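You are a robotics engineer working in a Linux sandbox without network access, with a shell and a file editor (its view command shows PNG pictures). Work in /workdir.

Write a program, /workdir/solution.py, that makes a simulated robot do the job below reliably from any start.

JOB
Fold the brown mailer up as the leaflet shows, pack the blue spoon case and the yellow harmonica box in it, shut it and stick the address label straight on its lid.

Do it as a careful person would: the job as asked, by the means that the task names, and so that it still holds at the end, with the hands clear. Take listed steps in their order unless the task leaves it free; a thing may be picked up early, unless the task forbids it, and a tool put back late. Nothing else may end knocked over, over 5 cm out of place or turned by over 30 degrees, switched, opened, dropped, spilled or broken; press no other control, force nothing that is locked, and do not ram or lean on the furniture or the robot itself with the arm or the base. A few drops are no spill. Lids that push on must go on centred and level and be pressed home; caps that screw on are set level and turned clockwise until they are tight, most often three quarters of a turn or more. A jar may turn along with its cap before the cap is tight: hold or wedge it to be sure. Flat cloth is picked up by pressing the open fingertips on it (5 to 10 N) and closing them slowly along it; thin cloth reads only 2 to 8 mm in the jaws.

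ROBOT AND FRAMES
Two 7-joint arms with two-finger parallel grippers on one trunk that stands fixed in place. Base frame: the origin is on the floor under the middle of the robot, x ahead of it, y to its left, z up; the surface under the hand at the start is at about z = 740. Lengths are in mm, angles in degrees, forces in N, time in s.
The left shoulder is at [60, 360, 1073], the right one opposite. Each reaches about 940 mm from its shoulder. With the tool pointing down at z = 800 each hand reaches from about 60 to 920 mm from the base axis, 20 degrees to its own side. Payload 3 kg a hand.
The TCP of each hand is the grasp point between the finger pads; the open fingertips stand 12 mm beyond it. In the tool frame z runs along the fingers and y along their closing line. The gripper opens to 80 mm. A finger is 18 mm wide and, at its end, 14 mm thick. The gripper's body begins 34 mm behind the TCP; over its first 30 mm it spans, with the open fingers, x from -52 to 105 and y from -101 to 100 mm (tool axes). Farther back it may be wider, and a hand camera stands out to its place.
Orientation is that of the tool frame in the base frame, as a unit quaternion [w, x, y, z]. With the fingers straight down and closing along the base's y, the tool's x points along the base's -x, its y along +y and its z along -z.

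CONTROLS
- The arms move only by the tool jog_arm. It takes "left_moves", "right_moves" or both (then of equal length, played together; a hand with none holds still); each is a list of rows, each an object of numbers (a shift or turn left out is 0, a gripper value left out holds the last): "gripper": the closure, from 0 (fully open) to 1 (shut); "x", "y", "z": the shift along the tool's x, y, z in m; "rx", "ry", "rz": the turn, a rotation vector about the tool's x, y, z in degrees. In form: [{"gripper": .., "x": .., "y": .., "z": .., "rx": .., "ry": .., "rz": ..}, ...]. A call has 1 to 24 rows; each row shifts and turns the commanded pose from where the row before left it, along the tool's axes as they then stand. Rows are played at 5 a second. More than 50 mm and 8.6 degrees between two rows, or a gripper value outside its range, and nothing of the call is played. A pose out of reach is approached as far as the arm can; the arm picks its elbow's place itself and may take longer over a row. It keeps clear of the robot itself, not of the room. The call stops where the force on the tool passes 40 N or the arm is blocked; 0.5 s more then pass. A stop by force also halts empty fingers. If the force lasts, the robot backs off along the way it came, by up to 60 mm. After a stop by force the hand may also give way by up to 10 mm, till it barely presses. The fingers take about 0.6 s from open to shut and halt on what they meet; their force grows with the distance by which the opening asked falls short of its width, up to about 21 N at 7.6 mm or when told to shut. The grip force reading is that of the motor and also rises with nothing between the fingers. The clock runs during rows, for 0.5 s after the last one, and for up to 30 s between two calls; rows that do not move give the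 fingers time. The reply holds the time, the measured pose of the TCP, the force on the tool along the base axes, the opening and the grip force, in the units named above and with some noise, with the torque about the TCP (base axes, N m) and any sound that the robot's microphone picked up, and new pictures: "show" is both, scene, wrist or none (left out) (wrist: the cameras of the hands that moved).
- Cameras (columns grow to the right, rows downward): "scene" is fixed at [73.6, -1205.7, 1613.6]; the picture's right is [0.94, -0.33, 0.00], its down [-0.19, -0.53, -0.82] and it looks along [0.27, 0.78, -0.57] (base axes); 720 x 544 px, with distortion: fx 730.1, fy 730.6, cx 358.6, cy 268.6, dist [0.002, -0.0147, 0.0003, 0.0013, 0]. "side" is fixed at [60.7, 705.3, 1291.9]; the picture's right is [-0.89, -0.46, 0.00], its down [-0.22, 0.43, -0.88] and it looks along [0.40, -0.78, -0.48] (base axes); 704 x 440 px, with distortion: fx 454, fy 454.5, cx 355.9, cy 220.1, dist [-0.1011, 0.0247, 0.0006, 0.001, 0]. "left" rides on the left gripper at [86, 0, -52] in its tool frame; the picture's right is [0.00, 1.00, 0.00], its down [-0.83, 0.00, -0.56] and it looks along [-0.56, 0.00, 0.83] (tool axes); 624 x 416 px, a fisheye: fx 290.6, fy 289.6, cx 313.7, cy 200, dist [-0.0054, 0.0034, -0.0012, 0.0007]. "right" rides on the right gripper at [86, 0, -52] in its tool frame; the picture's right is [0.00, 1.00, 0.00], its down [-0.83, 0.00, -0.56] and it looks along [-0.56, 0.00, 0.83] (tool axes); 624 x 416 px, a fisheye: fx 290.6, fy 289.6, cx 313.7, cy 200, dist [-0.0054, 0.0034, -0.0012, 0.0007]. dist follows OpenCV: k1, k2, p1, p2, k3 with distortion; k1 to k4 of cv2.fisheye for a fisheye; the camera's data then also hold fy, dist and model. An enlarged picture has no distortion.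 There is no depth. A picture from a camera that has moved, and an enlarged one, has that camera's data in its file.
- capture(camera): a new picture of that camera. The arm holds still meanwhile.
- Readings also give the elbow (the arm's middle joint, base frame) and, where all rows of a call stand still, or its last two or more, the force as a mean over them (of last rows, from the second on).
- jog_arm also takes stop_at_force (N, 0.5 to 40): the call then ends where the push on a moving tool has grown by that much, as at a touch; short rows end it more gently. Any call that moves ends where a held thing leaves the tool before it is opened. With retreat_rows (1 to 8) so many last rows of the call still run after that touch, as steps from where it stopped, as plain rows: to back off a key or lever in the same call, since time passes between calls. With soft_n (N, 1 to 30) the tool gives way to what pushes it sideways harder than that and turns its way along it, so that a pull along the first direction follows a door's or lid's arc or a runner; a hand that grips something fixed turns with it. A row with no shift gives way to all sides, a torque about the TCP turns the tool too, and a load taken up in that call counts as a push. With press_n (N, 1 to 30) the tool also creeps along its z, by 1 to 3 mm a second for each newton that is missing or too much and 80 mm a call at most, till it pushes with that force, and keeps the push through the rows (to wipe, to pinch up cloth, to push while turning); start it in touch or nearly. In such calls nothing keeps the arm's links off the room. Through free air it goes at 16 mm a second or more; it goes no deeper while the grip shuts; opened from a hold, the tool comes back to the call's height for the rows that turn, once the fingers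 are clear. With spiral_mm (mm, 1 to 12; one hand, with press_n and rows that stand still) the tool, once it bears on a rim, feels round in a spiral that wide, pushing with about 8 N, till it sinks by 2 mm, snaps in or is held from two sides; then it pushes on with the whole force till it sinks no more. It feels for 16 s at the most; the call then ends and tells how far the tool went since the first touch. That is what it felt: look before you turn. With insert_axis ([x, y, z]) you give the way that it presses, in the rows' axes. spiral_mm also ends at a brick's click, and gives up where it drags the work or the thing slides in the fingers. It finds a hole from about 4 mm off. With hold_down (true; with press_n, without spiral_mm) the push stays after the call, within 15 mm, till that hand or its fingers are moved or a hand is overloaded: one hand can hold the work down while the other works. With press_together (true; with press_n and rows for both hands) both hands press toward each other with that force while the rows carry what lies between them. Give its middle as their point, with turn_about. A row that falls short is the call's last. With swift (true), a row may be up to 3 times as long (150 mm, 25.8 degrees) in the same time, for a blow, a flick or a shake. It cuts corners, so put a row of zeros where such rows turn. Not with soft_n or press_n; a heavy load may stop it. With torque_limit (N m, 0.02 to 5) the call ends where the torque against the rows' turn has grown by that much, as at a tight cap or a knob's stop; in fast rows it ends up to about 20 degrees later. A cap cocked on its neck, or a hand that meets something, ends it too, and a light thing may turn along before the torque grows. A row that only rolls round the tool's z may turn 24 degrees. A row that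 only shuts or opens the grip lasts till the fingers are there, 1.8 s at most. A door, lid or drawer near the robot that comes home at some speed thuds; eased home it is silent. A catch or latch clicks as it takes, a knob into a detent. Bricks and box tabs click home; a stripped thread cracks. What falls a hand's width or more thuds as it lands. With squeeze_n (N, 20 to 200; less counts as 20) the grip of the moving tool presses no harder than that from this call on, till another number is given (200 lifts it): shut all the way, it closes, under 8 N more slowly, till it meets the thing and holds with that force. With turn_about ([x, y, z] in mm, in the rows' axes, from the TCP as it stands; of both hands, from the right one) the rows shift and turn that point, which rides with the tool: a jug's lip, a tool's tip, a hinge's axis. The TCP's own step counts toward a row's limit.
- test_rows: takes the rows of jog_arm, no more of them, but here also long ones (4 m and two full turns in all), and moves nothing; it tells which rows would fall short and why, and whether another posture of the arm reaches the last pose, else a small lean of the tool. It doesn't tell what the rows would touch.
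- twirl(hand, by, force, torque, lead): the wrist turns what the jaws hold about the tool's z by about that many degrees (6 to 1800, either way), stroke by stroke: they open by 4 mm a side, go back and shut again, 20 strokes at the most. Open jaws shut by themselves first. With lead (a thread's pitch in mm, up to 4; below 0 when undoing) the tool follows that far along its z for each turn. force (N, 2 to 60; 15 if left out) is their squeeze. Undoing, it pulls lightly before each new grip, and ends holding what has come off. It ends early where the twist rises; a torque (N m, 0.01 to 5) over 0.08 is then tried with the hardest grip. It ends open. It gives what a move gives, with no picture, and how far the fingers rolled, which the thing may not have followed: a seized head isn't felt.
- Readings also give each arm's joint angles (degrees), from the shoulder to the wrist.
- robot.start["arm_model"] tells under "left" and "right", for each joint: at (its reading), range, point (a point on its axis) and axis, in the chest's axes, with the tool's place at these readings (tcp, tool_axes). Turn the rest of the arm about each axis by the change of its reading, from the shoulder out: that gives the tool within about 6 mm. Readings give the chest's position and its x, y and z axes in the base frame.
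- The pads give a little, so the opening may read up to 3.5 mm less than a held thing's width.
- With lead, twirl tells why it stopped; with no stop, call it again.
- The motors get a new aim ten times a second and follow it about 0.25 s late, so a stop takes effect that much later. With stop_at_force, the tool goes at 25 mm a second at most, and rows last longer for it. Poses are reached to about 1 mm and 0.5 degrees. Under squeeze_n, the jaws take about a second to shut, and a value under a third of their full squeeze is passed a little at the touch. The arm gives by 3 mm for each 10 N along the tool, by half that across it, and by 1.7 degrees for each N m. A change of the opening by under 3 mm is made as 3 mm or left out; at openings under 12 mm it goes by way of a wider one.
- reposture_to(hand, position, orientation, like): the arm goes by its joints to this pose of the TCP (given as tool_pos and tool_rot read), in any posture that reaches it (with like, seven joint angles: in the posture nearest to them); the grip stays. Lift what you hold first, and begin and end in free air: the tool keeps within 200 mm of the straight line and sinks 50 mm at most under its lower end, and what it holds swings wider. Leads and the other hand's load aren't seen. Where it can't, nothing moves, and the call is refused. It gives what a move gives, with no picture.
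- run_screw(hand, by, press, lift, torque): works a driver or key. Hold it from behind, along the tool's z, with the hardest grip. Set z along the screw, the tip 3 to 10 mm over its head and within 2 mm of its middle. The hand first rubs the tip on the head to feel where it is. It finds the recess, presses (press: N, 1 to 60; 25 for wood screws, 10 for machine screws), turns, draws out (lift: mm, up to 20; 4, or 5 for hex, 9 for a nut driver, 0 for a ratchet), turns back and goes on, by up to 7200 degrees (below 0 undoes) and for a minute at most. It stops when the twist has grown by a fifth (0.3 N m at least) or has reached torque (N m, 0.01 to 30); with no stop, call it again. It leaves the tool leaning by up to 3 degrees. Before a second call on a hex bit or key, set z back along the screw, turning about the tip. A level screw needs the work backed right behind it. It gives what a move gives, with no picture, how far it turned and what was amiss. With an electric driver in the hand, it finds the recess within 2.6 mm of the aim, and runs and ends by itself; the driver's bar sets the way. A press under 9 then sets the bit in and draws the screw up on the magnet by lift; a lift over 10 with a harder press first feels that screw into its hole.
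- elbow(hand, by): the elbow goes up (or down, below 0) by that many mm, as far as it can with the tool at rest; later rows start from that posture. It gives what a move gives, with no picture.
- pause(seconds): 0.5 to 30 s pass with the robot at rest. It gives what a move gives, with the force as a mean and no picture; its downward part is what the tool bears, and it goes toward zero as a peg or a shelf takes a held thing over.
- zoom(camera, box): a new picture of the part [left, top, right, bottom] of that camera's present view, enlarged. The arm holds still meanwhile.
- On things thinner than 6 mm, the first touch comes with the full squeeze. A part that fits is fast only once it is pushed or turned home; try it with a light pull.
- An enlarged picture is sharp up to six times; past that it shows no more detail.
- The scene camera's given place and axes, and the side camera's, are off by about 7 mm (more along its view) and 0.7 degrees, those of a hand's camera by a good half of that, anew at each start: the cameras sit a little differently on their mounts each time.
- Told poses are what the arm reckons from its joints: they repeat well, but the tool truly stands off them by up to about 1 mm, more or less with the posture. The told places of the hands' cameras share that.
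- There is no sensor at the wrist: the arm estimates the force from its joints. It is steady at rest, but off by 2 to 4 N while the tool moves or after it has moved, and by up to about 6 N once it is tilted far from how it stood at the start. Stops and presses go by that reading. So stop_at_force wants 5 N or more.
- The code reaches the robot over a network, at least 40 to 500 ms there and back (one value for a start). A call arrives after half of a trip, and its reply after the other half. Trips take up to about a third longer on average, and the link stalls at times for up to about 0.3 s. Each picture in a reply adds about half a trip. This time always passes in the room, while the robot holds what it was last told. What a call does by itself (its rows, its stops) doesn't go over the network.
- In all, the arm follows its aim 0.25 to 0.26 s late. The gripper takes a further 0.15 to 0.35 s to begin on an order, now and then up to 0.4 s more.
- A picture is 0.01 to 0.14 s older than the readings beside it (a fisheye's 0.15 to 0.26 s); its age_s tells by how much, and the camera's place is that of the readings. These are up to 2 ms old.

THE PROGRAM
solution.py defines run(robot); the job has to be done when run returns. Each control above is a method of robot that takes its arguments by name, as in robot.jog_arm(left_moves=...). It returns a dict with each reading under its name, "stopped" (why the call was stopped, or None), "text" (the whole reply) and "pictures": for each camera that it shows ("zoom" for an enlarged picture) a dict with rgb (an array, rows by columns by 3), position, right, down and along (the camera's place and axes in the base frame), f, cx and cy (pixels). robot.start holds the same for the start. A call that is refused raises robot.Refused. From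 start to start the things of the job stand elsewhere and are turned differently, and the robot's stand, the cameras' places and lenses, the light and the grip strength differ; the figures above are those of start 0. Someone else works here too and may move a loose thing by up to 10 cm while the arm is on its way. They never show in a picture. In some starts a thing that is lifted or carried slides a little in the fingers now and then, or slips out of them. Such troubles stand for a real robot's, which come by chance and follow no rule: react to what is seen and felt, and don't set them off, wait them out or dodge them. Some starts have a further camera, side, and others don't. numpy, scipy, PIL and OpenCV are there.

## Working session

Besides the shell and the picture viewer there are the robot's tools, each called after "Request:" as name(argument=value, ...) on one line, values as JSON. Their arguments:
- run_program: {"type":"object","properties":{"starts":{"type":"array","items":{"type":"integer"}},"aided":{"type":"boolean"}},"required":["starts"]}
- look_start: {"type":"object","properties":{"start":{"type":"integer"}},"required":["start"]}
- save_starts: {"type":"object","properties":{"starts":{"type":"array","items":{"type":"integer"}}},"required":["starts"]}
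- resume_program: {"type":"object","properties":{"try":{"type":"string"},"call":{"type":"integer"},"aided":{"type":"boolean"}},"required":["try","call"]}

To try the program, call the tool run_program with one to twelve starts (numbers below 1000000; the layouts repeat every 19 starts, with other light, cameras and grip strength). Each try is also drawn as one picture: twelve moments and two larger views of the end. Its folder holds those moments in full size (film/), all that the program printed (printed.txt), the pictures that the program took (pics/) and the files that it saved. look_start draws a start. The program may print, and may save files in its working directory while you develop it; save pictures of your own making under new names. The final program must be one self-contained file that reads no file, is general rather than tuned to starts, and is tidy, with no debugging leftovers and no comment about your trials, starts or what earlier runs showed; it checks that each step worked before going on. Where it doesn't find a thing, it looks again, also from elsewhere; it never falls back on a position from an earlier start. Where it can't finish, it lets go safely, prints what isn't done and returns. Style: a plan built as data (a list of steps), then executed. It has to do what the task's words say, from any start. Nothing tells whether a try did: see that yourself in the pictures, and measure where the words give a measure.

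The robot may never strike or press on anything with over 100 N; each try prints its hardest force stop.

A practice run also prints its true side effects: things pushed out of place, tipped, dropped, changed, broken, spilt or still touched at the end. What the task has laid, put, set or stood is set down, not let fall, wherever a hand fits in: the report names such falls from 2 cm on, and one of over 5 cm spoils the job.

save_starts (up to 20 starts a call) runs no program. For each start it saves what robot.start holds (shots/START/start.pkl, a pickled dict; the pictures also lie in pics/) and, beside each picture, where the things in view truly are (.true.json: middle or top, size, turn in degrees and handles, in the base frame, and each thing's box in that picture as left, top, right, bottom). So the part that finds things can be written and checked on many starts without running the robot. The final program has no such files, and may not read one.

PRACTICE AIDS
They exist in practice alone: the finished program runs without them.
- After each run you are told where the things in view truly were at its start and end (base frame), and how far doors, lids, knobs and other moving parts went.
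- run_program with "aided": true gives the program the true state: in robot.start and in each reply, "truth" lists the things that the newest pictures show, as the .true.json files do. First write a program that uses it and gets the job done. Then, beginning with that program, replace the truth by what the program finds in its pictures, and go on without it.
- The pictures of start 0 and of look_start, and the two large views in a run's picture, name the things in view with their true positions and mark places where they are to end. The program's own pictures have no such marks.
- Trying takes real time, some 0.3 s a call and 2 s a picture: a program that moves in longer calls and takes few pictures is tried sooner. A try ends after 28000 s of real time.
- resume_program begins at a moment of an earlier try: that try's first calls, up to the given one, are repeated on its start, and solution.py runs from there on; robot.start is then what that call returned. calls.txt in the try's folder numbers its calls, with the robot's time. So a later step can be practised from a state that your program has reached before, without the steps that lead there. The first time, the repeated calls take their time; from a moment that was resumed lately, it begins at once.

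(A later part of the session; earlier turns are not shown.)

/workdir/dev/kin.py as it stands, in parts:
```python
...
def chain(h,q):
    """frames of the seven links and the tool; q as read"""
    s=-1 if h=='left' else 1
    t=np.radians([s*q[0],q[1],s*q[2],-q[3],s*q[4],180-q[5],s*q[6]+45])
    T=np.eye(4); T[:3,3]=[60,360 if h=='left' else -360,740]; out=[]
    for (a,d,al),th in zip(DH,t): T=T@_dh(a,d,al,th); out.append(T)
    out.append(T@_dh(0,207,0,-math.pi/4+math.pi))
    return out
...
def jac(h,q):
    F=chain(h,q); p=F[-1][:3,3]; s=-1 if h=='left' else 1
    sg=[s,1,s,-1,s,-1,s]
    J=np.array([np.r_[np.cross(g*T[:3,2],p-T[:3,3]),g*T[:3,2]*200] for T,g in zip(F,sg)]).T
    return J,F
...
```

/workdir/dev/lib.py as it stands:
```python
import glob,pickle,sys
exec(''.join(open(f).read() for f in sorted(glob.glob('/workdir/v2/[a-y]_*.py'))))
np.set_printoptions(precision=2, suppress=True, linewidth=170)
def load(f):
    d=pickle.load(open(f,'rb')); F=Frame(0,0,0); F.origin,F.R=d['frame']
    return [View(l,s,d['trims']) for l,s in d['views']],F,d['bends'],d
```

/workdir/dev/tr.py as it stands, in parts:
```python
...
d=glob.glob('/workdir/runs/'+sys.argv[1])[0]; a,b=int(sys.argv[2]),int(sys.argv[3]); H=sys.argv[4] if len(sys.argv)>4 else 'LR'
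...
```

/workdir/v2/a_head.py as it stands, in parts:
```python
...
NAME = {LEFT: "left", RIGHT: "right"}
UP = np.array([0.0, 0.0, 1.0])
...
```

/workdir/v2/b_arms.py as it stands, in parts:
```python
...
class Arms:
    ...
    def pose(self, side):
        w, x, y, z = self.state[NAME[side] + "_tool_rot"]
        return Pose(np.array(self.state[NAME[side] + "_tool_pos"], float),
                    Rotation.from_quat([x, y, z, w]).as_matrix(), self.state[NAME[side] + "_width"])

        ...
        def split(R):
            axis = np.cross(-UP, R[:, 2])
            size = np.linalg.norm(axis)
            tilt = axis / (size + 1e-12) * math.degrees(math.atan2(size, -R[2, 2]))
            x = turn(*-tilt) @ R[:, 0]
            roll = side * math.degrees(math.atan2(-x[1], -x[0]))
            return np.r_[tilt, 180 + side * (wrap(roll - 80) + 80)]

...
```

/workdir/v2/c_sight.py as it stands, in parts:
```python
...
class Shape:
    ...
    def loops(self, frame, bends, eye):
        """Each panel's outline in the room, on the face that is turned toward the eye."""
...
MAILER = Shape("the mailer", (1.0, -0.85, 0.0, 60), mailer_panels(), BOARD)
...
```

Request:
run_program(starts=[38,39,40,41], aided=true)

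```text
start 38: the program ran to its end; ended at 196 s after 125 calls; force stops 0; side effects: none; picture: runs/083_start38/film.png
truly, at the start (base frame, mm): brown mailer middle [456.0, -198.0, 741.0], turned -41.0 degrees; blue spoon case middle [379.0, 305.0, 756.0], turned -179.0 degrees; brown mailer inside top [458.0, -195.0, 743.0], turned -41.0 degrees; yellow harmonica box middle [376.0, 217.0, 757.0], turned 174.0 degrees; address label middle [411.0, -522.0, 815.0], turned -59.0 degrees; label feeder middle [442.0, -503.0, 777.0], turned -59.0 degrees; brown mailer right front ear middle [492.0, -352.0, 741.0], turned to -0.0 degrees (shut 90.0, open 0.0); brown mailer right inner wall middle [605.0, -328.0, 741.0], turned to 0.0 degrees (shut 90.0, open 0.0); brown mailer right wall top middle [581.0, -307.0, 741.0], turned to 0.0 degrees (shut 90.0, open 0.0); brown mailer right outer wall middle [556.0, -285.0, 741.0], turned to 0.0 degrees (shut 90.0, open 0.0); brown mailer left lid wing middle [493.0, 18.0, 741.0], turned to 0.0 degrees (shut 90.0, open 0.0); brown mailer left back ear middle [420.0, -44.0, 741.0], turned to 0.0 degrees (shut 90.0, open 0.0); brown mailer front wall middle [394.0, -268.0, 741.0], turned to 0.0 degrees (shut 90.0, open 0.0); brown mailer right back ear middle [613.0, -213.0, 741.0], turned to 0.0 degrees (shut 90.0, open 0.0); brown mailer left inner wall middle [307.0, -67.0, 741.0], turned to 0.0 degrees (shut 90.0, open 0.0); brown mailer left wall top middle [331.0, -88.0, 741.0], turned to 0.0 degrees (shut 90.0, open 0.0)
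truly, at the end (base frame, mm): brown mailer middle [392.0, -74.0, 741.0], turned -99.0 degrees; blue spoon case middle [379.0, 305.0, 756.0], turned -179.0 degrees; brown mailer inside top [396.0, -75.0, 743.0], turned -99.0 degrees; yellow harmonica box middle [376.0, 217.0, 757.0], turned 174.0 degrees; address label middle [411.0, -522.0, 815.0], turned -59.0 degrees; brown mailer right lid wing middle [516.0, -208.0, 836.0], turned to -0.6 degrees (shut 90.0, open 0.0); brown mailer left lid wing middle [550.0, 17.0, 837.0], turned to 0.1 degrees (shut 90.0, open 0.0); brown mailer tuck flap middle [587.0, -103.0, 904.0], turned to 0.0 degrees (shut 90.0, open 0.0); brown mailer lid middle [532.0, -95.0, 835.0], turned to -0.1 degrees (shut 90.0, open 0.0); brown mailer right back ear middle [454.0, -213.0, 763.0], turned to 0.4 degrees (shut 90.0, open 0.0); brown mailer left back ear middle [493.0, 41.0, 763.0], turned to -1.4 degrees (shut 90.0, open 0.0); brown mailer left front ear middle [334.0, 62.0, 769.0], turned to -25.5 degrees (shut 90.0, open 0.0); brown mailer left outer wall middle [412.0, 58.0, 742.0], turned to 0.0 degrees (shut 90.0, open 0.0); brown mailer left wall top middle [417.0, 90.0, 742.0], turned to -0.1 degrees (shut 90.0, open 0.0); brown mailer left inner wall middle [422.0, 122.0, 741.0], turned to 0.1 degrees (shut 90.0, open 0.0); brown mailer right outer wall middle [372.0, -205.0, 742.0], turned to 0.0 degrees (shut 90.0, open 0.0)
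truly, parts that move: brown mailer right front ear turns from 90 (shut) to 0 (open) degrees: -0 at the start, -55.1 to -0 on the way, -25.4 at the end; brown mailer right inner wall turns from 90 (shut) to 0 (open) degrees: 0 at the start, 0 to 0 on the way, 0 at the end; brown mailer right wall top turns from 90 (shut) to 0 (open) degrees: 0 at the start, 0 to 0.1 on the way, 0 at the end; brown mailer right outer wall turns from 90 (shut) to 0 (open) degrees: 0 at the start, 0 to 0.6 on the way, 0 at the end; brown mailer left lid wing turns from 90 (shut) to 0 (open) degrees: 0 at the start, 0 to 0.1 on the way, 0.1 at the end; brown mailer left back ear turns from 90 (shut) to 0 (open) degrees: 0 at the start, -2.2 to 0.1 on the way, -1.4 at the end; brown mailer front wall turns from 90 (shut) to 0 (open) degrees: 0 at the start, 0 to 154 on the way, 87.1 at the end; brown mailer right back ear turns from 90 (shut) to 0 (open) degrees: 0 at the start, 0 to 0.5 on the way, 0.4 at the end
   0.5] [ 0.6 -2.6 -7.3  0.3 -0.1  0.3]
[14] the spoon case off (-2.0 -0.0 11.0|0.2) tilt 0
[14] the harmonica box off (0.8 2.1 12.0|0.1) tilt 0
[14] the label off (-2.2 0.1 0.0|0.4) tilt 0
== 1 lay the blank square (call 14, 17 s)
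      site [424. -76.] blocked 0
[18] look    sup 0.90 moved(0 0|-0.0) | box(1 -1 1|0|0) 
[30] look    sup 0.95 moved(24 7|11.7) | box(1 -0 2|-0|0) 
[43] look    sup 0.97 moved(4 1|2.3) | box(0 0 2|1|0) 
== 2 raise the front wall (call 43, 59 s)
[48] down    L(0 -140 12)F(-4 -1 10)w0 q5,-9,16 R(-2 32 18)F(4 -5 14)w60 q12,10,69 box(0 0 1|1|0) 
[60] load    L(-0 -127 13)F(-2 -11 3)w0 q5,-9,17 R(-2 35 18)F(2 4 13)w60 q12,10,69 box(0 4 1|-0|0) 
[62] lift    L(-0 -112 51)F(-3 -9 3)w0 q7,-7,22 R(-3 37 18)F(2 6 12)w60 q12,10,69 box(1 6 1|-0|0) fron=40
[67] over    L(1 -36 29)F(-4 -1 20)w0 q-41,-28,4 R(-2 35 18)F(3 3 13)w60 q12,10,69 box(0 4 1|-0|0) rfear=-55 fron=154 lfear=-55
[75] look    sup 0.91 moved(-0 4|-0.1) fron~84 lfear~-28 rfear~-28 | box(1 -0 1|-0|0) rfear=-26 fron=87 lfear=-26
      shows front 0.71 of 10298
== 3 crease the back wall (call 75, 112 s)
      site [424. -76.] blocked 0
[80] pinch   L(-75 -64 47)F(0 -0 -1)w3 q-0,40,9 R(138 11 242)F(1 -1 0)w80 q9,4,46 box(2 -0 2|-0|0) fron=90
[84] look    sup 0.72 moved(-1 1|-0.3) | box(2 -1 2|0|0) 
[90] held    L(-75 -66 47)F(-1 1 -0)w3 q1,40,8 R(53 88 17)F(1 -5 12)w40 q11,1,39 box(2 -1 2|0|0) 
[93] lifted  L(-76 48 145)F(-3 -1 -1)w3 q-4,34,96 R(52 89 17)F(1 -1 12)w40 q11,1,39 box(1 38 60|0|65) fron=79 back=65
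[101] look    sup 0.73 moved(0 -1|-0.1) back~28 | box(2 0 2|0|0) fron=90 back=28
== 4 raise the back wall (call 101, 155 s)
[112] under   L(-205 0 16)F(-1 -3 17)w80 q-0,59,9 R(84 261 52)F(2 1 1)w0 q13,50,39 box(2 0 2|0|0) fron=87 back=24
  TEXT[114] the left forearm leant on something, up to 6 N
[116] over    L(-205 0 16)F(-3 -1 17)w80 q-0,58,10 R(71 -55 169)F(2 4 0)w0 q22,80,38 box(-1 -33 2|-9|0) lid=6
[124] look    sup 0.68 moved(-2 -31|-8.5) back~51 | box(1 -0 1|-0|0) lid=-0
      shows back -0.16 of 45240
raise the back wall: the back wall does not stand
   at ['raise_back:800', 'require:40']
[125] FAILED  L(-143 30 241)F(-2 0 0)w80 q-12,-1,47 R(131 73 242)F(0 1 -1)w80 q18,7,46 box(1 -0 1|-0|0) 
Not done: raise the back wall; turn in the right ears; turn in the left ears; fold the right side; fold the left side; lay the lid back; fold the right wing; fold the left wing; pack the spoon case; push it to the back; pack the harmonica box; shut the lid; stick the label on

start 39: the program ran to its end; ended at 185 s after 119 calls; force stops 0; side effects: none; picture: runs/083_start39/film.png
truly, at the start (base frame, mm): brown mailer middle [467.0, -89.0, 741.0], turned -38.0 degrees; blue spoon case middle [525.0, 376.0, 756.0], turned 158.0 degrees; brown mailer inside top [470.0, -86.0, 743.0], turned -38.0 degrees; yellow harmonica box middle [489.0, 296.0, 757.0], turned 151.0 degrees; address label middle [418.0, -453.0, 815.0], turned -110.0 degrees; brown mailer right front ear middle [513.0, -241.0, 741.0], turned to -0.0 degrees (shut 90.0, open 0.0); brown mailer right wall top middle [599.0, -191.0, 741.0], turned to 0.0 degrees (shut 90.0, open 0.0); brown mailer right inner wall middle [624.0, -211.0, 741.0], turned to 0.0 degrees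 (shut 90.0, open 0.0); brown mailer right outer wall middle [573.0, -171.0, 741.0], turned to 0.0 degrees (shut 90.0, open 0.0); brown mailer tuck flap middle [635.0, 127.0, 741.0], turned to -0.0 degrees (shut 90.0, open 0.0); brown mailer left lid wing middle [492.0, 128.0, 741.0], turned to 0.0 degrees (shut 90.0, open 0.0); brown mailer lid middle [581.0, 57.0, 741.0], turned to 0.0 degrees (shut 90.0, open 0.0); label feeder middle [451.0, -464.0, 777.0], turned -110.0 degrees; sold tray middle [507.0, 336.0, 745.0], turned 155.0 degrees; brown mailer front wall middle [410.0, -163.0, 741.0], turned to 0.0 degrees (shut 90.0, open 0.0); brown mailer right back ear middle [626.0, -95.0, 741.0], turned to 0.0 degrees (shut 90.0, open 0.0)
truly, at the end (base frame, mm): brown mailer middle [362.0, -24.0, 741.0], turned -107.0 degrees; blue spoon case middle [525.0, 376.0, 756.0], turned 158.0 degrees; brown mailer inside top [366.0, -25.0, 743.0], turned -107.0 degrees; yellow harmonica box middle [489.0, 296.0, 757.0], turned 151.0 degrees; address label middle [418.0, -453.0, 815.0], turned -110.0 degrees; brown mailer right lid wing middle [469.0, -176.0, 833.0], turned to -0.9 degrees (shut 90.0, open 0.0); brown mailer tuck flap middle [561.0, -85.0, 893.0], turned to -13.9 degrees (shut 90.0, open 0.0); brown mailer left lid wing middle [535.0, 42.0, 833.0], turned to 0.3 degrees (shut 90.0, open 0.0); brown mailer lid middle [501.0, -66.0, 832.0], turned to 0.3 degrees (shut 90.0, open 0.0); brown mailer right back ear middle [404.0, -171.0, 763.0], turned to 0.3 degrees (shut 90.0, open 0.0); brown mailer left back ear middle [478.0, 75.0, 763.0], turned to 1.4 degrees (shut 90.0, open 0.0); brown mailer left outer wall middle [401.0, 103.0, 742.0], turned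 to 0.0 degrees (shut 90.0, open 0.0); brown mailer left wall top middle [411.0, 135.0, 742.0], turned to -0.1 degrees (shut 90.0, open 0.0); brown mailer left front ear middle [326.0, 120.0, 769.0], turned to -19.5 degrees (shut 90.0, open 0.0); brown mailer left inner wall middle [420.0, 166.0, 741.0], turned to 0.1 degrees (shut 90.0, open 0.0); brown mailer back wall middle [442.0, -49.0, 764.0], turned to 48.0 degrees (shut 90.0, open 0.0)
truly, parts that move: brown mailer right front ear turns from 90 (shut) to 0 (open) degrees: -0 at the start, -43.2 to 0.1 on the way, -19.5 at the end; brown mailer right wall top turns from 90 (shut) to 0 (open) degrees: 0 at the start, 0 to 0.1 on the way, 0 at the end; brown mailer right inner wall turns from 90 (shut) to 0 (open) degrees: 0 at the start, 0 to 0 on the way, -0 at the end; brown mailer right outer wall turns from 90 (shut) to 0 (open) degrees: 0 at the start, 0 to 0.6 on the way, 0.5 at the end; brown mailer tuck flap turns from 90 (shut) to 0 (open) degrees: -0 at the start, -32.5 to -0 on the way, -13.9 at the end; brown mailer left lid wing turns from 90 (shut) to 0 (open) degrees: 0 at the start, 0 to 0.3 on the way, 0.3 at the end; brown mailer lid turns from 90 (shut) to 0 (open) degrees: 0 at the start, -0.8 to 7.7 on the way, 0.3 at the end; brown mailer front wall turns from 90 (shut) to 0 (open) degrees: 0 at the start, 0 to 150.6 on the way, 84 at the end
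0|0.9) tilt 0
== 1 lay the blank square (call 13, 16 s)
      site [424. -40.] blocked 0
[18] look    sup 0.88 moved(-0 0|-0.0) | box(-0 -0 1|-0|0) 
[31] look    sup 0.92 moved(18 13|10.4) | box(0 1 2|0|0) 
[43] look    sup 0.95 moved(3 2|1.7) | box(0 0 1|0|0) 
== 2 raise the front wall (call 43, 57 s)
[47] down    L(2 -140 12)F(-2 1 6)w0 q15,-29,15 R(-1 31 18)F(2 -0 17)w60 q6,16,71 box(0 0 1|0|0) 
[55] load    L(1 -128 13)F(-1 -10 4)w0 q16,-28,16 R(-1 34 18)F(-1 6 14)w60 q6,16,71 box(-1 3 1|0|0) 
[57] lift    L(1 -112 50)F(1 -8 2)w0 q20,-23,21 R(-1 35 18)F(-2 9 13)w60 q6,16,71 box(-0 6 1|0|0) fron=39
[62] over    L(3 -37 29)F(0 1 18)w0 q-45,-29,-1 R(-1 34 18)F(-0 6 14)w60 q6,16,71 box(-0 4 1|0|0) rfear=-43 fron=151 lfear=-43
[70] look    sup 0.92 moved(-0 3|0.2) fron~82 lfear~-22 rfear~-22 | box(-0 -0 1|0|0) rfear=-20 fron=85 lfear=-20
      shows front 0.54 of 10304
== 3 crease the back wall (call 70, 105 s)
      site [424. -40.] blocked 0
[75] pinch   L(-74 -65 48)F(-1 -1 1)w3 q-17,61,13 R(140 11 242)F(-2 -0 1)w80 q4,2,46 box(-0 -1 2|0|0) fron=90
[79] look    sup 0.66 moved(-1 -0|0.3) | box(0 -1 2|-0|0) 
[85] held    L(-74 -64 48)F(1 -0 1)w3 q-17,60,13 R(55 86 17)F(0 -4 15)w40 q5,6,41 box(0 0 2|-0|0) 
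[88] lifted  L(-75 49 144)F(-4 -1 1)w3 q-12,37,97 R(54 88 17)F(-2 -1 13)w40 q6,6,41 box(-0 37 60|-0|65) fron=80 back=64
[95] look    sup 0.64 moved(1 -1|-0.4) back~27 lid~1 | box(-0 -0 2|0|0) fron=90 back=27
== 4 raise the back wall (call 95, 145 s)
[106] under   L(-204 -1 16)F(-1 -2 14)w80 q-10,70,12 R(85 260 54)F(-5 2 1)w0 q9,52,41 box(-0 -0 2|0|0) fron=85
  TEXT[108] the left forearm leant on something, up to 10 N
  TEXT[109] the left forearm leant on something, up to 6 N
[110] over    L(-203 -0 16)F(1 -2 14)w80 q-10,70,13 R(73 -54 173)F(-3 8 12)w0 q17,79,36 box(-20 -65 2|-19|1) tuck=-32 lid=3 back=101
  TEXT[111] the left forearm leant on something, up to 6 N
[118] look    sup 0.32 moved(-21 -69|-19.5) back~64 lid~2 | box(-1 3 1|1|0) tuck=-14 lid=0 back=48
      shows back -0.43 of 52266
raise the back wall: the back wall does not stand
   at ['raise_back:800', 'require:40']
[119] FAILED  L(-142 48 243)F(-1 0 1)w80 q-19,-3,46 R(123 132 241)F(-2 1 -0)w80 q12,4,45 box(-1 3 1|1|0) 
Not done: raise the back wall; turn in the right ears; turn in the left ears; fold the right side; fold the left side; lay the lid back; fold the right wing; fold the left wing; pack the spoon case; push it to the back; pack the harmonica box; shut the lid; stick the label on

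start 40: the program ran to its end; ended at 147 s after 80 calls; force stops 0; side effects: sold box front is still touched; sold box back is still touched; picture: runs/083_start40/film.png
truly, at the start (base frame, mm): brown mailer middle [379.0, -101.0, 741.0], turned -88.0 degrees; blue spoon case middle [537.0, 272.0, 756.0], turned 67.0 degrees; brown mailer inside top [383.0, -101.0, 743.0], turned -88.0 degrees; yellow harmonica box middle [458.0, 311.0, 757.0], turned 60.0 degrees; address label middle [393.0, -478.0, 815.0], turned -58.0 degrees; label feeder middle [423.0, -459.0, 777.0], turned -58.0 degrees; brown mailer right lid wing middle [570.0, -208.0, 741.0], turned to 0.0 degrees (shut 90.0, open 0.0); brown mailer right back ear middle [476.0, -226.0, 741.0], turned to 0.0 degrees (shut 90.0, open 0.0); brown mailer right inner wall middle [386.0, -299.0, 741.0], turned to 0.0 degrees (shut 90.0, open 0.0); brown mailer right wall top middle [385.0, -267.0, 741.0], turned to 0.0 degrees (shut 90.0, open 0.0); brown mailer right outer wall middle [384.0, -234.0, 741.0], turned to 0.0 degrees (shut 90.0, open 0.0); sold tray middle [497.0, 292.0, 745.0], turned 64.0 degrees; brown mailer lid middle [564.0, -94.0, 741.0], turned to 0.0 degrees (shut 90.0, open 0.0); brown mailer tuck flap middle [653.0, -91.0, 741.0], turned to -0.0 degrees (shut 90.0, open 0.0); brown mailer back wall middle [473.0, -98.0, 741.0], turned to -0.0 degrees (shut 90.0, open 0.0); brown mailer left back ear middle [467.0, 31.0, 741.0], turned to 0.0 degrees (shut 90.0, open 0.0)
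truly, at the end (base frame, mm): brown mailer middle [437.0, -42.0, 775.0], turned -89.0 degrees; blue spoon case middle [537.0, 272.0, 756.0], turned 67.0 degrees; brown mailer inside top [441.0, -42.0, 774.0], turned -89.0 degrees; yellow harmonica box middle [458.0, 311.0, 757.0], turned 60.0 degrees; address label middle [393.0, -478.0, 815.0], turned -58.0 degrees; brown mailer left front ear middle [383.0, 83.0, 837.0], turned to -21.3 degrees (shut 90.0, open 0.0); brown mailer back wall middle [522.0, -41.0, 742.0], turned to 30.2 degrees (shut 90.0, open 0.0); brown mailer right back ear middle [522.0, -170.0, 742.0], turned to 0.2 degrees (shut 90.0, open 0.0); brown mailer front wall middle [395.0, -43.0, 834.0], turned to 85.1 degrees (shut 90.0, open 0.0); brown mailer left outer wall middle [435.0, 91.0, 775.0], turned to 0.0 degrees (shut 90.0, open 0.0); brown mailer right outer wall middle [439.0, -175.0, 775.0], turned to 0.3 degrees (shut 90.0, open 0.0); brown mailer lid middle [614.0, -40.0, 742.0], turned to 0.9 degrees (shut 90.0, open 0.0); brown mailer right lid wing middle [617.0, -154.0, 742.0], turned to 0.2 degrees (shut 90.0, open 0.0); brown mailer left wall top middle [435.0, 123.0, 775.0], turned to 0.2 degrees (shut 90.0, open 0.0); brown mailer right wall top middle [439.0, -208.0, 775.0], turned to 0.2 degrees (shut 90.0, open 0.0); brown mailer left inner wall middle [435.0, 156.0, 775.0], turned to -0.0 degrees (shut 90.0, open 0.0)
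truly, parts that move: brown mailer right lid wing turns from 90 (shut) to 0 (open) degrees: 0 at the start, 0 to 0.2 on the way, 0.2 at the end; brown mailer right back ear turns from 90 (shut) to 0 (open) degrees: 0 at the start, 0 to 0.2 on the way, 0.2 at the end; brown mailer right inner wall turns from 90 (shut) to 0 (open) degrees: 0 at the start, 0 to 0 on the way, -0 at the end; brown mailer right wall top turns from 90 (shut) to 0 (open) degrees: 0 at the start, 0 to 0.2 on the way, 0.2 at the end; brown mailer right outer wall turns from 90 (shut) to 0 (open) degrees: 0 at the start, 0 to 0.3 on the way, 0.3 at the end; brown mailer lid turns from 90 (shut) to 0 (open) degrees: 0 at the start, 0 to 0.9 on the way, 0.9 at the end; brown mailer tuck flap turns from 90 (shut) to 0 (open) degrees: -0 at the start, -0 to -0 on the way, -0 at the end; brown mailer back wall turns from 90 (shut) to 0 (open) degrees: -0 at the start, -0 to 30.2 on the way, 30.2 at the end
== 0 survey the table (call 0, 0 s)
[15] look    sup 0.79 moved(-7 2|-0.3) | box(0 -0 1|0|0) 
      trims [ 1.6 -1.1  8.2 -0.4  0.   0.4] [ 4.4 -0.7  3.6  0.  -0.2  0. ]
[15] the spoon case off (-0.4 0.5 11.0|0.5) tilt 0
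[15] the harmonica box off (-1.3 -0.7 12.0|0.7) tilt 0
[15] the label off (-1.1 -0.7 0.0|0.8) tilt 0
== 1 lay the blank square (call 15, 23 s)
      site [424. -40.] blocked 0
[20] look    sup 0.80 moved(-0 0|-0.0) | box(1 -1 1|0|0) 
[31] look    sup 0.97 moved(2 -0|0.1) | box(1 -1 2|-0|0) 
== 2 raise the front wall (call 31, 51 s)
[35] down    L(-0 -140 13)F(-2 -2 12)w0 q1,-2,12 R(-0 31 18)F(4 -6 14)w60 q-5,25,73 box(1 -1 1|-0|0) 
[46] load    L(0 -128 14)F(0 -10 1)w0 q2,-2,13 R(-1 34 18)F(1 2 10)w60 q-5,25,73 box(-0 3 1|1|0) 
[48] lift    L(0 -112 50)F(0 -10 1)w0 q2,-1,18 R(-1 35 18)F(1 5 10)w60 q-5,25,72 box(-0 6 1|-0|0) fron=38
[53] over    L(1 -37 29)F(-2 -1 24)w0 q-46,-19,-4 R(-1 34 18)F(1 3 10)w60 q-5,25,73 box(-0 6 1|1|0) rfear=-44 lfear=-44 fron=151
[62] look    sup 0.95 moved(-0 4|0.4) fron~84 rfear~-24 | box(1 0 2|0|0) rfear=-21 lfear=-21 fron=87
      shows front 0.65 of 10782
== 3 crease the back wall (call 62, 115 s)
      site [424. -40.] blocked 0
[67] pinch   L(-76 -64 46)F(2 -1 -0)w3 q-12,57,12 R(140 13 242)F(0 -2 -1)w80 q-13,-4,45 box(1 0 2|0|0) fron=90
[72] look    sup 0.69 moved(-1 -0|-0.2) | box(1 0 2|1|0) 
[78] held    L(-75 -64 46)F(1 -0 -0)w3 q-12,57,12 R(55 86 17)F(2 -5 10)w40 q-6,17,41 box(1 0 2|1|0) 
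  TEXT[79] left hand out of reach, approached as far as the arm can: row 10 (row 10: the arm would meet the other arm; short by 9.0 mm and 3.0 degrees)
crease the back wall: an arm fell short of its pose
   at ['crease_back:767', 'go:179', 'move:204']
[80] FAILED  L(-75 -26 108)F(-2 -1 -3)w3 q6,29,50 R(55 87 17)F(2 -4 10)w40 q-6,17,41 box(0 9 35|1|31) back=30 fron=85
Not done: crease the back wall; raise the back wall; turn in the right ears; turn in the left ears; fold the right side; fold the left side; lay the lid back; fold the right wing; fold the left wing; pack the spoon case; push it to the back; pack the harmonica box; shut the lid; stick the label on

start 41: the program ran to its end; ended at 122 s after 75 calls; force stops 0; side effects: none; picture: runs/083_start41/film.png
truly, at the start (base frame, mm): brown mailer middle [431.0, 33.0, 741.0], turned -118.0 degrees; blue spoon case middle [530.0, 390.0, 756.0], turned 94.0 degrees; brown mailer inside top [434.0, 31.0, 743.0], turned -118.0 degrees; yellow harmonica box middle [442.0, 389.0, 757.0], turned 87.0 degrees; address label middle [354.0, -428.0, 815.0], turned -58.0 degrees; brown mailer right lid wing middle [543.0, -155.0, 741.0], turned to 0.0 degrees (shut 90.0, open 0.0); brown mailer right back ear middle [452.0, -124.0, 741.0], turned to 0.0 degrees (shut 90.0, open 0.0); brown mailer lid middle [595.0, -54.0, 741.0], turned to 0.0 degrees (shut 90.0, open 0.0); brown mailer left inner wall middle [523.0, 208.0, 741.0], turned to 0.0 degrees (shut 90.0, open 0.0); brown mailer back wall middle [513.0, -11.0, 741.0], turned to -0.0 degrees (shut 90.0, open 0.0); brown mailer left wall top middle [508.0, 179.0, 741.0], turned to 0.0 degrees (shut 90.0, open 0.0); sold tray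 middle [486.0, 389.0, 745.0], turned 91.0 degrees; brown mailer tuck flap middle [673.0, -95.0, 741.0], turned to -0.0 degrees (shut 90.0, open 0.0); brown mailer left front ear middle [409.0, 189.0, 741.0], turned to -0.0 degrees (shut 90.0, open 0.0); brown mailer left outer wall middle [493.0, 150.0, 741.0], turned to 0.0 degrees (shut 90.0, open 0.0); brown mailer right outer wall middle [369.0, -85.0, 741.0], turned to 0.0 degrees (shut 90.0, open 0.0)
truly, at the end (base frame, mm): brown mailer middle [432.0, -40.0, 741.0], turned -90.0 degrees; blue spoon case middle [530.0, 390.0, 756.0], turned 94.0 degrees; brown mailer inside top [436.0, -40.0, 743.0], turned -90.0 degrees; yellow harmonica box middle [442.0, 389.0, 757.0], turned 87.0 degrees; address label middle [354.0, -428.0, 815.0], turned -58.0 degrees; brown mailer left outer wall middle [433.0, 93.0, 742.0], turned to 0.1 degrees (shut 90.0, open 0.0); brown mailer right outer wall middle [432.0, -173.0, 742.0], turned to 0.1 degrees (shut 90.0, open 0.0); brown mailer left wall top middle [433.0, 126.0, 742.0], turned to 0.1 degrees (shut 90.0, open 0.0); brown mailer right wall top middle [431.0, -206.0, 742.0], turned to 0.1 degrees (shut 90.0, open 0.0); brown mailer left inner wall middle [434.0, 159.0, 742.0], turned to 0.0 degrees (shut 90.0, open 0.0); brown mailer right inner wall middle [431.0, -238.0, 742.0], turned to -0.0 degrees (shut 90.0, open 0.0); brown mailer left back ear middle [525.0, 88.0, 742.0], turned to 0.2 degrees (shut 90.0, open 0.0); brown mailer right back ear middle [524.0, -169.0, 742.0], turned to 0.1 degrees (shut 90.0, open 0.0); brown mailer left front ear middle [342.0, 89.0, 748.0], turned to 0.0 degrees (shut 90.0, open 0.0); brown mailer right front ear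 middle [340.0, -168.0, 748.0], turned to 0.0 degrees (shut 90.0, open 0.0); brown mailer back wall middle [526.0, -40.0, 742.0], turned to 0.0 degrees (shut 90.0, open 0.0)
truly, parts that move: brown mailer right lid wing turns from 90 (shut) to 0 (open) degrees: 0 at the start, 0 to 0.1 on the way, 0.1 at the end; brown mailer right back ear turns from 90 (shut) to 0 (open) degrees: 0 at the start, 0 to 0.1 on the way, 0.1 at the end; brown mailer lid turns from 90 (shut) to 0 (open) degrees: 0 at the start, 0 to 0.1 on the way, -0 at the end; brown mailer left inner wall turns from 90 (shut) to 0 (open) degrees: 0 at the start, 0 to 0 on the way, 0 at the end; brown mailer back wall turns from 90 (shut) to 0 (open) degrees: -0 at the start, -0 to -0 on the way, 0 at the end; brown mailer left wall top turns from 90 (shut) to 0 (open) degrees: 0 at the start, 0 to 0.1 on the way, 0.1 at the end; brown mailer tuck flap turns from 90 (shut) to 0 (open) degrees: -0 at the start, -0 to -0 on the way, -0 at the end; brown mailer left front ear turns from 90 (shut) to 0 (open) degrees: -0 at the start, -0 to -0 on the way, 0 at the end
== 0 survey the table (call 0, 0 s)
[14] look    sup 0.98 moved(-3 1|-0.3) | box(-0 0 1|0|0) 
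      trims [ 1.6  1.2 -2.4 -0.2  0.1  0.3] [ 0.1 -2.5  5.1  0.2 -0.3  0.7]
[14] the spoon case off (-1.2 1.9 11.0|0.2) tilt 0
[14] the harmonica box off (-3.6 -2.3 12.0|0.1) tilt 0
[14] the label off (-0.5 -1.7 0.0|0.8) tilt 0
== 1 lay the blank square (call 14, 19 s)
      site [424. -40.] blocked 0
[19] look    sup 0.94 moved(0 0|-0.1) | box(-0 0 1|0|0) 
[33] look    sup 0.97 moved(-10 0|-5.6) | box(-0 -0 2|1|0) 
[45] look    sup 0.98 moved(-1 0|-0.5) | box(1 -0 2|1|0) 
== 2 raise the front wall (call 45, 65 s)
[49] down    L(-0 -141 12)F(-1 -1 7)w0 q5,-11,11 R(-1 31 18)F(3 -1 14)w60 q12,14,70 box(1 -0 1|1|0) 
[58] load    L(1 -125 13)F(1 -8 2)w0 q5,-10,13 R(-1 35 18)F(1 7 8)w60 q12,13,69 box(1 7 1|1|0) 
[60] lift    L(-0 -109 48)F(-2 -10 -0)w0 q7,-8,18 R(-1 35 18)F(1 6 10)w60 q12,13,69 box(1 11 1|1|0) fron=36
[65] over    L(0 -37 21)F(1 0 2)w0 q-46,-30,-5 R(-1 34 18)F(1 3 10)w60 q12,13,69 box(-0 9 1|1|0) fron=14
[74] look    sup 0.75 moved(0 9|-0.2) fron~50 lfear~-21 rfear~-21 | box(0 -1 1|1|0) 
      shows front -0.95 of 10675
raise the front wall: the front wall does not stand
   at ['raise_front:708', 'require:40']
[75] FAILED  L(-139 10 243)F(0 -0 1)w80 q-45,-10,47 R(138 13 243)F(-0 0 1)w80 q11,4,46 box(0 -1 1|1|0) 
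Not done: raise the front wall; crease the back wall; raise the back wall; turn in the right ears; turn in the left ears; fold the right side; fold the left side; lay the lid back; fold the right wing; fold the left wing; pack the spoon case; push it to the back; pack the harmonica box; shut the lid; stick the label on
```

```bash
cd /workdir; cat dev/kin.py; echo ------; cat dev/geo.py | head -60; echo -----; cat dev/tr.py; python3 -c "
import pickle;d=pickle.load(open('shots/0/start.pkl','rb'));import pprint;pprint.pprint(d['arm_model']['left'],width=200)"; python3 -c "import mujoco" ; which gcc
```

```text
import sys; sys.path.insert(0,'/workdir/dev')
from base import *
import pickle
MODEL=pickle.load(open('/workdir/shots/6/start.pkl','rb'))['arm_model']
LO,HI=np.array(MODEL['left']['range']).T
def _dh(a,d,al,th):
    ca,sa,ct,st=math.cos(al),math.sin(al),math.cos(th),math.sin(th)
    return np.array([[ct,-st,0,a],[st*ca,ct*ca,-sa,-d*sa],[st*sa,ct*sa,ca,d*ca],[0,0,0,1]])
H=math.pi/2
DH=[(0,333,0),(0,0,-H),(0,316,H),(82.5,0,H),(-82.5,384,-H),(0,0,H),(88,0,H)]
def chain(h,q):
    """frames of the seven links and the tool; q as read"""
    s=-1 if h=='left' else 1
    t=np.radians([s*q[0],q[1],s*q[2],-q[3],s*q[4],180-q[5],s*q[6]+45])
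    T=np.eye(4); T[:3,3]=[60,360 if h=='left' else -360,740]; out=[]
    for (a,d,al),th in zip(DH,t): T=T@_dh(a,d,al,th); out.append(T)
    out.append(T@_dh(0,207,0,-math.pi/4+math.pi))
    return out
def fk(h,q):
    T=chain(h,q)[-1]; return T[:3,3],T[:3,:3]
def jac(h,q):
    F=chain(h,q); p=F[-1][:3,3]; s=-1 if h=='left' else 1
    sg=[s,1,s,-1,s,-1,s]
    J=np.array([np.r_[np.cross(g*T[:3,2],p-T[:3,3]),g*T[:3,2]*200] for T,g in zip(F,sg)]).T
    return J,F
def ik(h,q,P,R,rest=None,n=30,k=.1):
    q=np.array(q,float)
    for i in range(n):
        J,F=jac(h,q); T=F[-1]
        e=np.r_[P-T[:3,3],Rot.from_matrix(R@T[:3,:3].T).as_rotvec()*200]
        if np.linalg.norm(e)<.02 and rest is None: break
        e*=min(1,60/(np.linalg.norm(e)+1e-9))
        free=np.ones(7)
        for _ in range(3):
            Jf=J*free; Ji=Jf.T@np.linalg.inv(Jf@Jf.T+4*np.eye(6))
            dq=np.degrees(Ji@e)
            if rest is not None and i<n-6: dq+=(np.eye(7)-Ji@Jf)@(free*(rest-q))*k
            bad=((q+dq<LO)|(q+dq>HI))&(free>0)
            if not bad.any(): break
            free[bad]=0
        q=np.clip(q+dq,LO,HI)
    p,Rr=fk(h,q)
    return q,np.linalg.norm(P-p)+np.linalg.norm(Rot.from_matrix(R@Rr.T).as_rotvec())*200
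if __name__=='__main__':
    st=pickle.load(open('/workdir/shots/6/start.pkl','rb'))
    for h in HANDS:
        q=MODEL[h]['at']; p,R=fk(h,q); print(p,st[h+'_tool_pos'],R,quat(st[h+'_tool_rot']),chain(h,q)[3][:3,3],st[h+'_elbow'])
------
"""offline model of the mailer and the hand: clearances and sketches"""
import sys; sys.path.insert(0,'/workdir/dev')
exec(open('/workdir/src/a_motion.py').read()); exec(open('/workdir/src/b_frame.py').read())
from scipy.spatial import ConvexHull
np.set_printoptions(precision=1, suppress=True, linewidth=170)
def rect(a,b,c,d): return [(a,c),(b,c),(b,d),(a,d)]
PAN={'base':(None,None,rect(-103,103,-64,64)),
 'fw':('base',('v',-64,-1),rect(-100,100,-122.5,-64)),'bw':('base',('v',64,1),rect(-100,100,64,123)),
 'lid':('bw',('v',123,1),rect(-92,92,123,247.7)),
 'tuck':('lid',('v',247.7,1),[(-88,247.7),(88,247.7),(88,278),(82,294),(66,300),(-66,300),(-82,294),(-88,278)])}
for n,s in (('r',1),('l',-1)):
    m=lambda P,t=1:[(s*a,t*b) for a,b in P]
    ear=[(100,66),(160,66),(160,105),(136,121),(100,121)]
    PAN[n+'fe']=('fw',('u',100*s,s),m(ear,-1)); PAN[n+'be']=('bw',('u',100*s,s),m(ear))
    PAN[n+'ow']=('base',('u',103.3*s,s),m(rect(103.3,162.3,-66,66))); PAN[n+'top']=(n+'ow',('u',162.3*s,s),m(rect(162.3,169.1,-61,61)))
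    PAN[n+'iw']=(n+'top',('u',169.1*s,s),m([(169.1,-61),(226,-59),(226,-45),(229.5,-45),(229.5,-22),(226,-22),(226,22),(229.5,22),(229.5,45),(226,45),(226,59),(169.1,61)]))
    PAN[n+'wing']=('lid',('u',92*s,s),m([(92,241),(142,223),(142,182),(137,170),(126,150),(112,133),(92,126)]))
def fill(P,st=3):
    P=np.array(P,float); g=np.stack(np.meshgrid(np.arange(P[:,0].min(),P[:,0].max(),st),np.arange(P[:,1].min(),P[:,1].max(),st)),-1).reshape(-1,2)
    g=[p for p in g if cv2.pointPolygonTest(P.astype(np.float32),(float(p[0]),float(p[1])),False)>=0]
    e=[a+(b-a)*t for a,b in zip(P,np.roll(P,-1,0)) for t in np.linspace(0,1,int(np.linalg.norm(b-a)/2)+2)]
    return np.c_[np.array(g+e),np.full(len(g)+len(e),1.4)]
PTS={k:fill(v[2]) for k,v in PAN.items()}
def frames(ang,B=None):
    T={'base':(np.eye(3),np.zeros(3)) if B is None else B}
    for k,(par,h,_) in PAN.items():
        if par is None: continue
        a=ang.get(k,0)*h[2]; R=turn(x=a) if h[0]=='v' else turn(y=-a); o=np.array([0,h[1],1.4] if h[0]=='v' else [h[1],0,1.4])
        Rp,tp=T[par]; T[k]=(Rp@R,tp+Rp@(o-R@o))
    return T
def cloud(ang,B=None):
    T=frames(ang,B); return {k:PTS[k]@T[k][0].T+T[k][1] for k in PAN}
def parts(w):
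    box=lambda rows:np.array([(x,y,z) for z,xs,ys in rows for x in xs for y in ys],float)
    ring=lambda c,r,zs:np.array([(c[0]+r*cos(a),c[1]+r*sin(a),z) for a in range(0,360,30) for z in zs])
    P={}
    for n,s in (('f+',1),('f-',-1)):
        P[n]=box([(12,(-9,9),(s*w/2,s*(w/2+14))),(-18,(-10,10),(s*w/2,s*(w/2+26))),(-34,(-10.5,10.5),(s*w/2,s*(w/2+26)))])
    P['body']=box([(-34,(-20,20),(-100,100)),(-60,(-25,25),(-102,102)),(-88,(-32,32),(-102,102)),(-100,(-32,32),(-95,95))])
    c=np.array([(x,y,z) for x in(-16,16) for y in(-16,16) for z in (-16,16)])@turn(y=-34).T+[88,0,-55]
    P['cam']=c; P['arm']=box([(-62,(78,92),(-7,7)),(-105,(28,42),(-7,7))])
    P['l7']=ring((0,0),45,(-100,-160)); P['bump']=ring((50,0),26,(-110,-140)); P['l6']=ring((0,0),50,(-160,-270))
    return P
_H={}
def hulls(w):
    w=round(w)
    if w not in _H: _H[w]={k:(v,ConvexHull(v).equations) for k,v in parts(w).items()}
    return _H[w]
F0=Frame(0,0,0); F0.origin=np.zeros(3)
def gaps(pose,ang,B=None,extra={},below=8):
    out=[]; C={**cloud(ang,B),**extra}
    for n,(V,E) in hulls(pose.width).items():
        z=(V@pose.R.T+pose.p)[:,2].min()
        if z<below: out.append((round(z),n,'table'))
        for k,P in C.items():
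            d=((P-pose.p)@pose.R@E[:,:3].T+E[:,3]).max(1).min()-1.4
            if d<below: out.append((round(d),n,k))
    return sorted(out)
def say(tag,*a,**k): print(tag,' '.join(f'{n}/{p}:{d}' for d,n,p in gaps(*a,**k)))
def sketch(states,out='/tmp/v.png',views=((0,90),(0,0),(90,0)),s=.8,ctr=(0,30,70),size=330):
-----
import sys,json,glob,numpy as np
np.set_printoptions(precision=0,suppress=True,linewidth=200)
d=glob.glob('/workdir/runs/'+sys.argv[1])[0]; a,b=int(sys.argv[2]),int(sys.argv[3]); H=sys.argv[4] if len(sys.argv)>4 else 'LR'
for l in open(d+'/trace.jsonl'):
    n,c,w,L,R=json.loads(l)
    if a<=n<=b and c not in('capture',):
        print(n,c[:3],[x for x in w if x.split(':')[0] not in('move','go','call','run','<module>')][-1],*[f'{k}{np.array(X[0]).round().astype(int)} F{np.array(X[2]).round().astype(int)} w{X[3]:.0f} q{np.array(X[4]).round().astype(int)}'.replace('  ',' ').replace('  ',' ').replace('[ ','[') for k,X in (('L',L),('R',R)) if k in H])
{'at': [21.58, -2.22, 6.31, 125.59, 0.3, 56.62, 27.79],
 'axis': [[0.0, 0.0, -1.0], [0.3677, 0.9299, 0.0], [0.036, -0.0143, -0.9992], [0.4677, 0.8839, 0.0043], [-0.7391, 0.3884, 0.5503], [0.4651, 0.8853, -0.0001], [0.0001, 0.0001, 1.0]],
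 'point': [[60.0, 360.0, 0.0], [60.0, 360.0, 0.0], [48.6, 364.5, 315.8], [121.5, 325.9, 318.9], [445.3, 155.3, 176.5], [445.3, 155.3, 176.5], [523.2, 114.4, 69.5]],
 'range': [[-164.0, 164.0], [-99.0, 99.0], [-164.0, 164.0], [6.0, 174.0], [-164.0, 164.0], [-33.0, 179.0], [-209.0, 119.0]],
 'slides': [False, False, False, False, False, False, False],
 'tcp': [523.2, 114.4, -30.5],
 'tool_axes': [[-1.0, -0.0014, 0.0001], [-0.0014, 1.0, -0.0001], [-0.0001, -0.0001, -1.0]]}which: no gcc in (/usr/local/sbin:/usr/local/bin:/usr/sbin:/usr/bin:/sbin:/bin)
```

```bash
cd /workdir; cat > dev/arm.py <<'EOF'
"""offline: sphere model of the arms, a fake robot that plays rows, clearances"""
import sys,json,traceback; sys.path.insert(0,'/workdir/dev')
import kin
exec(open('/workdir/dev/lib.py').read())
np.set_printoptions(precision=0, suppress=True, linewidth=170)
S={2:[(0,0,-60,50),(0,0,-100,60),(80,60,0,52),(80,20,0,52)],3:[(0,0,20,52),(0,0,60,52),(-80,95,0,55),(-80,60,0,52)],
4:[(0,30,0,52),(0,75,0,50),(0,0,-220,55),(0,52,-180,42),(0,80,-140,32),(0,85,-110,32),(0,90,-80,32),(0,92,-50,34),(0,-5,0,48)],
5:[(45,0,0,45),(88,35,0,46),(88,0,0,46),(88,-15,0,46)],6:[(0,0,70,45),(20,40,80,24),(40,20,80,24),(40,60,85,20),(60,40,85,20)],
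7:[(0,y,z,r) for y in(-75,-45,-15,15,45,75) for z,r in((-88,28),(-56,22))]+[(88,0,-55,22),(60,0,-82,10),(0,0,-10,22)]}
NM={2:'upper',3:'elbow',4:'fore',5:'l6',6:'l7',7:'hand'}
OWN=[f'{NM[k]}{i}' for k in S for i in range(len(S[k]))]; RAD=np.array([s[3] for k in S for s in S[k]],float)
def balls(h,q):
    F=kin.chain(h,q); return np.concatenate([np.array(S[k],float)[:,:3]@F[k][:3,:3].T+F[k][:3,3] for k in S])
def gap(ql,qr):
    D=np.linalg.norm(balls('left',ql)[:,None]-balls('right',qr)[None],axis=-1)-RAD[:,None]-RAD[None]
    i,j=np.unravel_index(D.argmin(),D.shape); return round(D[i,j]),OWN[i],OWN[j]
def cloud(box,bends):
    return np.concatenate(MAILER.loops(box,bends,UP*3000))
def card(h,q,box,bends,skip=('hand32',)):
    P=cloud(box,bends); D=np.linalg.norm(balls(h,q)[:-1,None]-P[None],axis=-1)-RAD[:-1,None]
    i,j=np.unravel_index(D.argmin(),D.shape); return round(D[i,j]),OWN[i],MAILER.owner[j]
def solve(side,pose,q3=0,q0=None):
    h=NAME[side]; q=np.array(q0 if q0 is not None else [20,0,0,135,0,45,-70],float); q[2]=q3
    for i in range(150):
        J,F=kin.jac(h,q); T=F[-1]; e=np.r_[pose.p-T[:3,3],Rotation.from_matrix(pose.R@T[:3,:3].T).as_rotvec()*200]
        if np.linalg.norm(e)<.05: break
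        e*=min(1,30/np.linalg.norm(e)); J[:,2]=0; q+=np.degrees(J.T@np.linalg.solve(J@J.T+4*np.eye(6),e))
    return q
def trace(run): return [json.loads(l) for l in open(glob.glob('/workdir/runs/'+run)[0]+'/trace.jsonl')]
if __name__=='__main__':
    for run in sys.argv[2:]:
        print(run); last=None
        for n,c,w,L,R in trace(run):
            g=gap(L[4],R[4]); w=[x for x in w if x.split(':')[0] not in('move','go','call','run','<module>','travel','press','grip','wait','rise','raise_elbow')]
            if g[0]<int(sys.argv[1]) and c=='jog_arm': print('  ',n,w[-1:],g,np.array(L[4])[[2,4,5]],np.array(R[4])[[2,4,5]])
EOF
python3 dev/arm.py 45 083_start40 083_start38 080_start29 081_start29 082_start29 078_start29
```

```text
083_start40
   51 ['raise_front:700'] (38, 'hand7', 'hand12') [-47. -19.  -4.] [-5. 25. 73.]
   79 ['crease_back:767'] (10, 'l70', 'fore1') [ 6. 29. 50.] [-6. 17. 41.]
083_start38
   65 ['raise_front:700'] (39, 'hand7', 'hand12') [-42. -28.   4.] [12. 10. 69.]
   91 ['crease_back:767'] (17, 'hand11', 'hand0') [-3. 34. 96.] [11.  1. 39.]
   94 ['crease_back:770'] (24, 'hand11', 'hand0') [-3. 33. 63.] [11.  1. 39.]
   95 ['crease_back:771'] (23, 'hand11', 'hand0') [-3. 33. 63.] [11.  1. 40.]
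080_start29
081_start29
   348 ['push_back:1048'] (44, 'l61', 'fore1') [-5.  4. 26.] [33. 87. 24.]
   367 ['pack:1031'] (42, 'l62', 'fore1') [ 9. -7. 30.] [33. 87. 24.]
   368 ['pack:1033'] (43, 'l61', 'fore1') [ 8. -9. 24.] [33. 87. 24.]
   373 ['pack:1038'] (42, 'l62', 'fore1') [10. -7. 31.] [33. 87. 24.]
   375 ['release:734'] (42, 'l62', 'fore1') [10. -7. 31.] [33. 86. 25.]
   411 ['shut:1099'] (42, 'fore8', 'l74') [ 3. 16. 80.] [-14.  17.  27.]
   418 ['shut:1106'] (44, 'hand7', 'hand1') [ 3. 16. 80.] [-7. 18. 20.]
   447 ['stick_label:1171'] (7, 'l70', 'hand11') [ 9. 62. 37.] [-32.  10.  45.]
082_start29
   454 ['stick_label:1177'] (39, 'hand14', 'hand14') [ 1. 85. 22.] [-3. 19. 75.]
   455 ['stick_label:1178'] (39, 'hand14', 'hand14') [ 1. 85. 21.] [10. 12. 73.]
   456 ['stick_label:1178'] (41, 'hand14', 'hand14') [ 1. 85. 21.] [14.  9. 72.]
   457 ['stick_label:1179'] (40, 'hand14', 'hand14') [ 1. 85. 21.] [14.  9. 72.]
   462 ['stick_label:1185'] (39, 'hand1', 'fore1') [-5. 68. 29.] [-3.  3. 31.]
078_start29
   206 ['fold_side:876'] (42, 'hand0', 'hand11') [-21.  27.   5.] [20. 72. 21.]
   207 ['fold_side:877'] (-2, 'hand0', 'hand10') [-21.  27.   5.] [ 3.  9. 16.]
   209 ['fold_side:879'] (-4, 'hand0', 'hand10') [-21.  27.   5.] [-2.  5. 17.]
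   211 ['fold_side:881'] (-4, 'hand0', 'hand10') [-21.  27.   6.] [-2.  5. 18.]
   213 ['fold_side:883'] (0, 'hand0', 'hand10') [-21.  27.   5.] [-1.  7. 18.]
   215 ['fold_side:885'] (-3, 'hand0', 'hand10') [-21.  27.   5.] [-3.  5. 19.]
   217 ['fold_side:887'] (1, 'hand0', 'hand10') [-21.  27.   5.] [-3.  5. 18.]
   218 ['fold_side:888'] (0, 'hand0', 'hand10') [-21.  27.   5.] [-3.  5. 18.]
   219 ['fold_side:890'] (-1, 'hand0', 'hand10') [-21.  27.   5.] [-3.  4. 19.]
   220 ['fold_side:891'] (13, 'l73', 'hand11') [-21.  27.   5.] [-4.  3. 27.]
```

```bash
cd /workdir; python3 dev/arm.py 120 080_start29 | tail -4; python3 dev/tr.py 080_start29 310 313; grep -h "other arm" runs/*/printed.txt | grep TEXT | cut -c1-150 | tail -20; grep -l "other arm" runs/*/printed.txt
```

```text
   304 ['take_tuck:931'] (110, 'l70', 'fore1') [-12.  -1.  46.] [24. -9. 40.]
   305 ['take_tuck:932'] (110, 'l70', 'fore1') [-12.  -1.  46.] [24. -9. 40.]
   308 ['fold_wing:958'] (110, 'l70', 'fore1') [-12.  -1.  46.] [24. -9. 40.]
   312 ['fold_wing:970'] (79, 'fore8', 'fore1') [18. 81. -2.] [ 24. -10.  40.]
310 jog fold_wing:968 L[614 145 816] F[-1 0 3] w0 q[25 29 -5 122 106 26 -175] R[650 -48 890] F[0 -1 1] w3 q[5 33 24 104 -9 40 -60]
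311 jog fold_wing:969 L[594 138 860] F[1 1 1] w0 q[26 21 -4 128 103 24 -170] R[650 -48 891] F[-1 -2 2] w3 q[4 33 24 105 -9 40 -60]
312 jog fold_wing:970 L[590 89 872] F[-2 0 4] w0 q[17 24 18 125 81 -2 -144] R[650 -50 890] F[1 -3 1] w3 q[5 33 24 104 -10 40 -60]
  TEXT[34] right hand out of reach, approached as far as the arm can: row 7 (row 7: the arm would meet the other arm; short by 20.0 mm and 0.0 degrees
  TEXT[143] right hand out of reach, approached as far as the arm can: row 17 (row 17: the arm would meet the other arm; short by 4.0 mm and 4.0 degre
  TEXT[135] right hand out of reach, approached as far as the arm can: row 1 (row 1: the arm would meet the other arm; short by 20.0 mm and 0.0 degree
  TEXT[286] left hand out of reach, approached as far as the arm can: row 2 (row 2: the arm would meet the other arm; short by 14.0 mm and 0.0 degrees
  TEXT[111] right hand out of reach, approached as far as the arm can: row 3 (row 3: the arm would meet the other arm; short by 6.0 mm and 4.0 degrees
  TEXT[312] stopped in row 12 (left hand): the arm was blocked (arm near the other arm); the commanded pose is now the measured one
  TEXT[447] right hand out of reach, approached as far as the arm can: row 10 (row 10: the arm would meet the other arm; short by 16.0 mm and 2.0 degr
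  TEXT[79] left hand out of reach, approached as far as the arm can: row 10 (row 10: the arm would meet the other arm; short by 9.0 mm and 3.0 degrees
runs/005_start1/printed.txt
runs/006_start18/printed.txt
runs/035_start10/printed.txt
runs/051_start10/printed.txt
runs/052_start10/printed.txt
runs/058_start10/printed.txt
runs/071_start29/printed.txt
runs/080_start29/printed.txt
runs/081_start29/printed.txt
runs/083_start40/printed.txt
```

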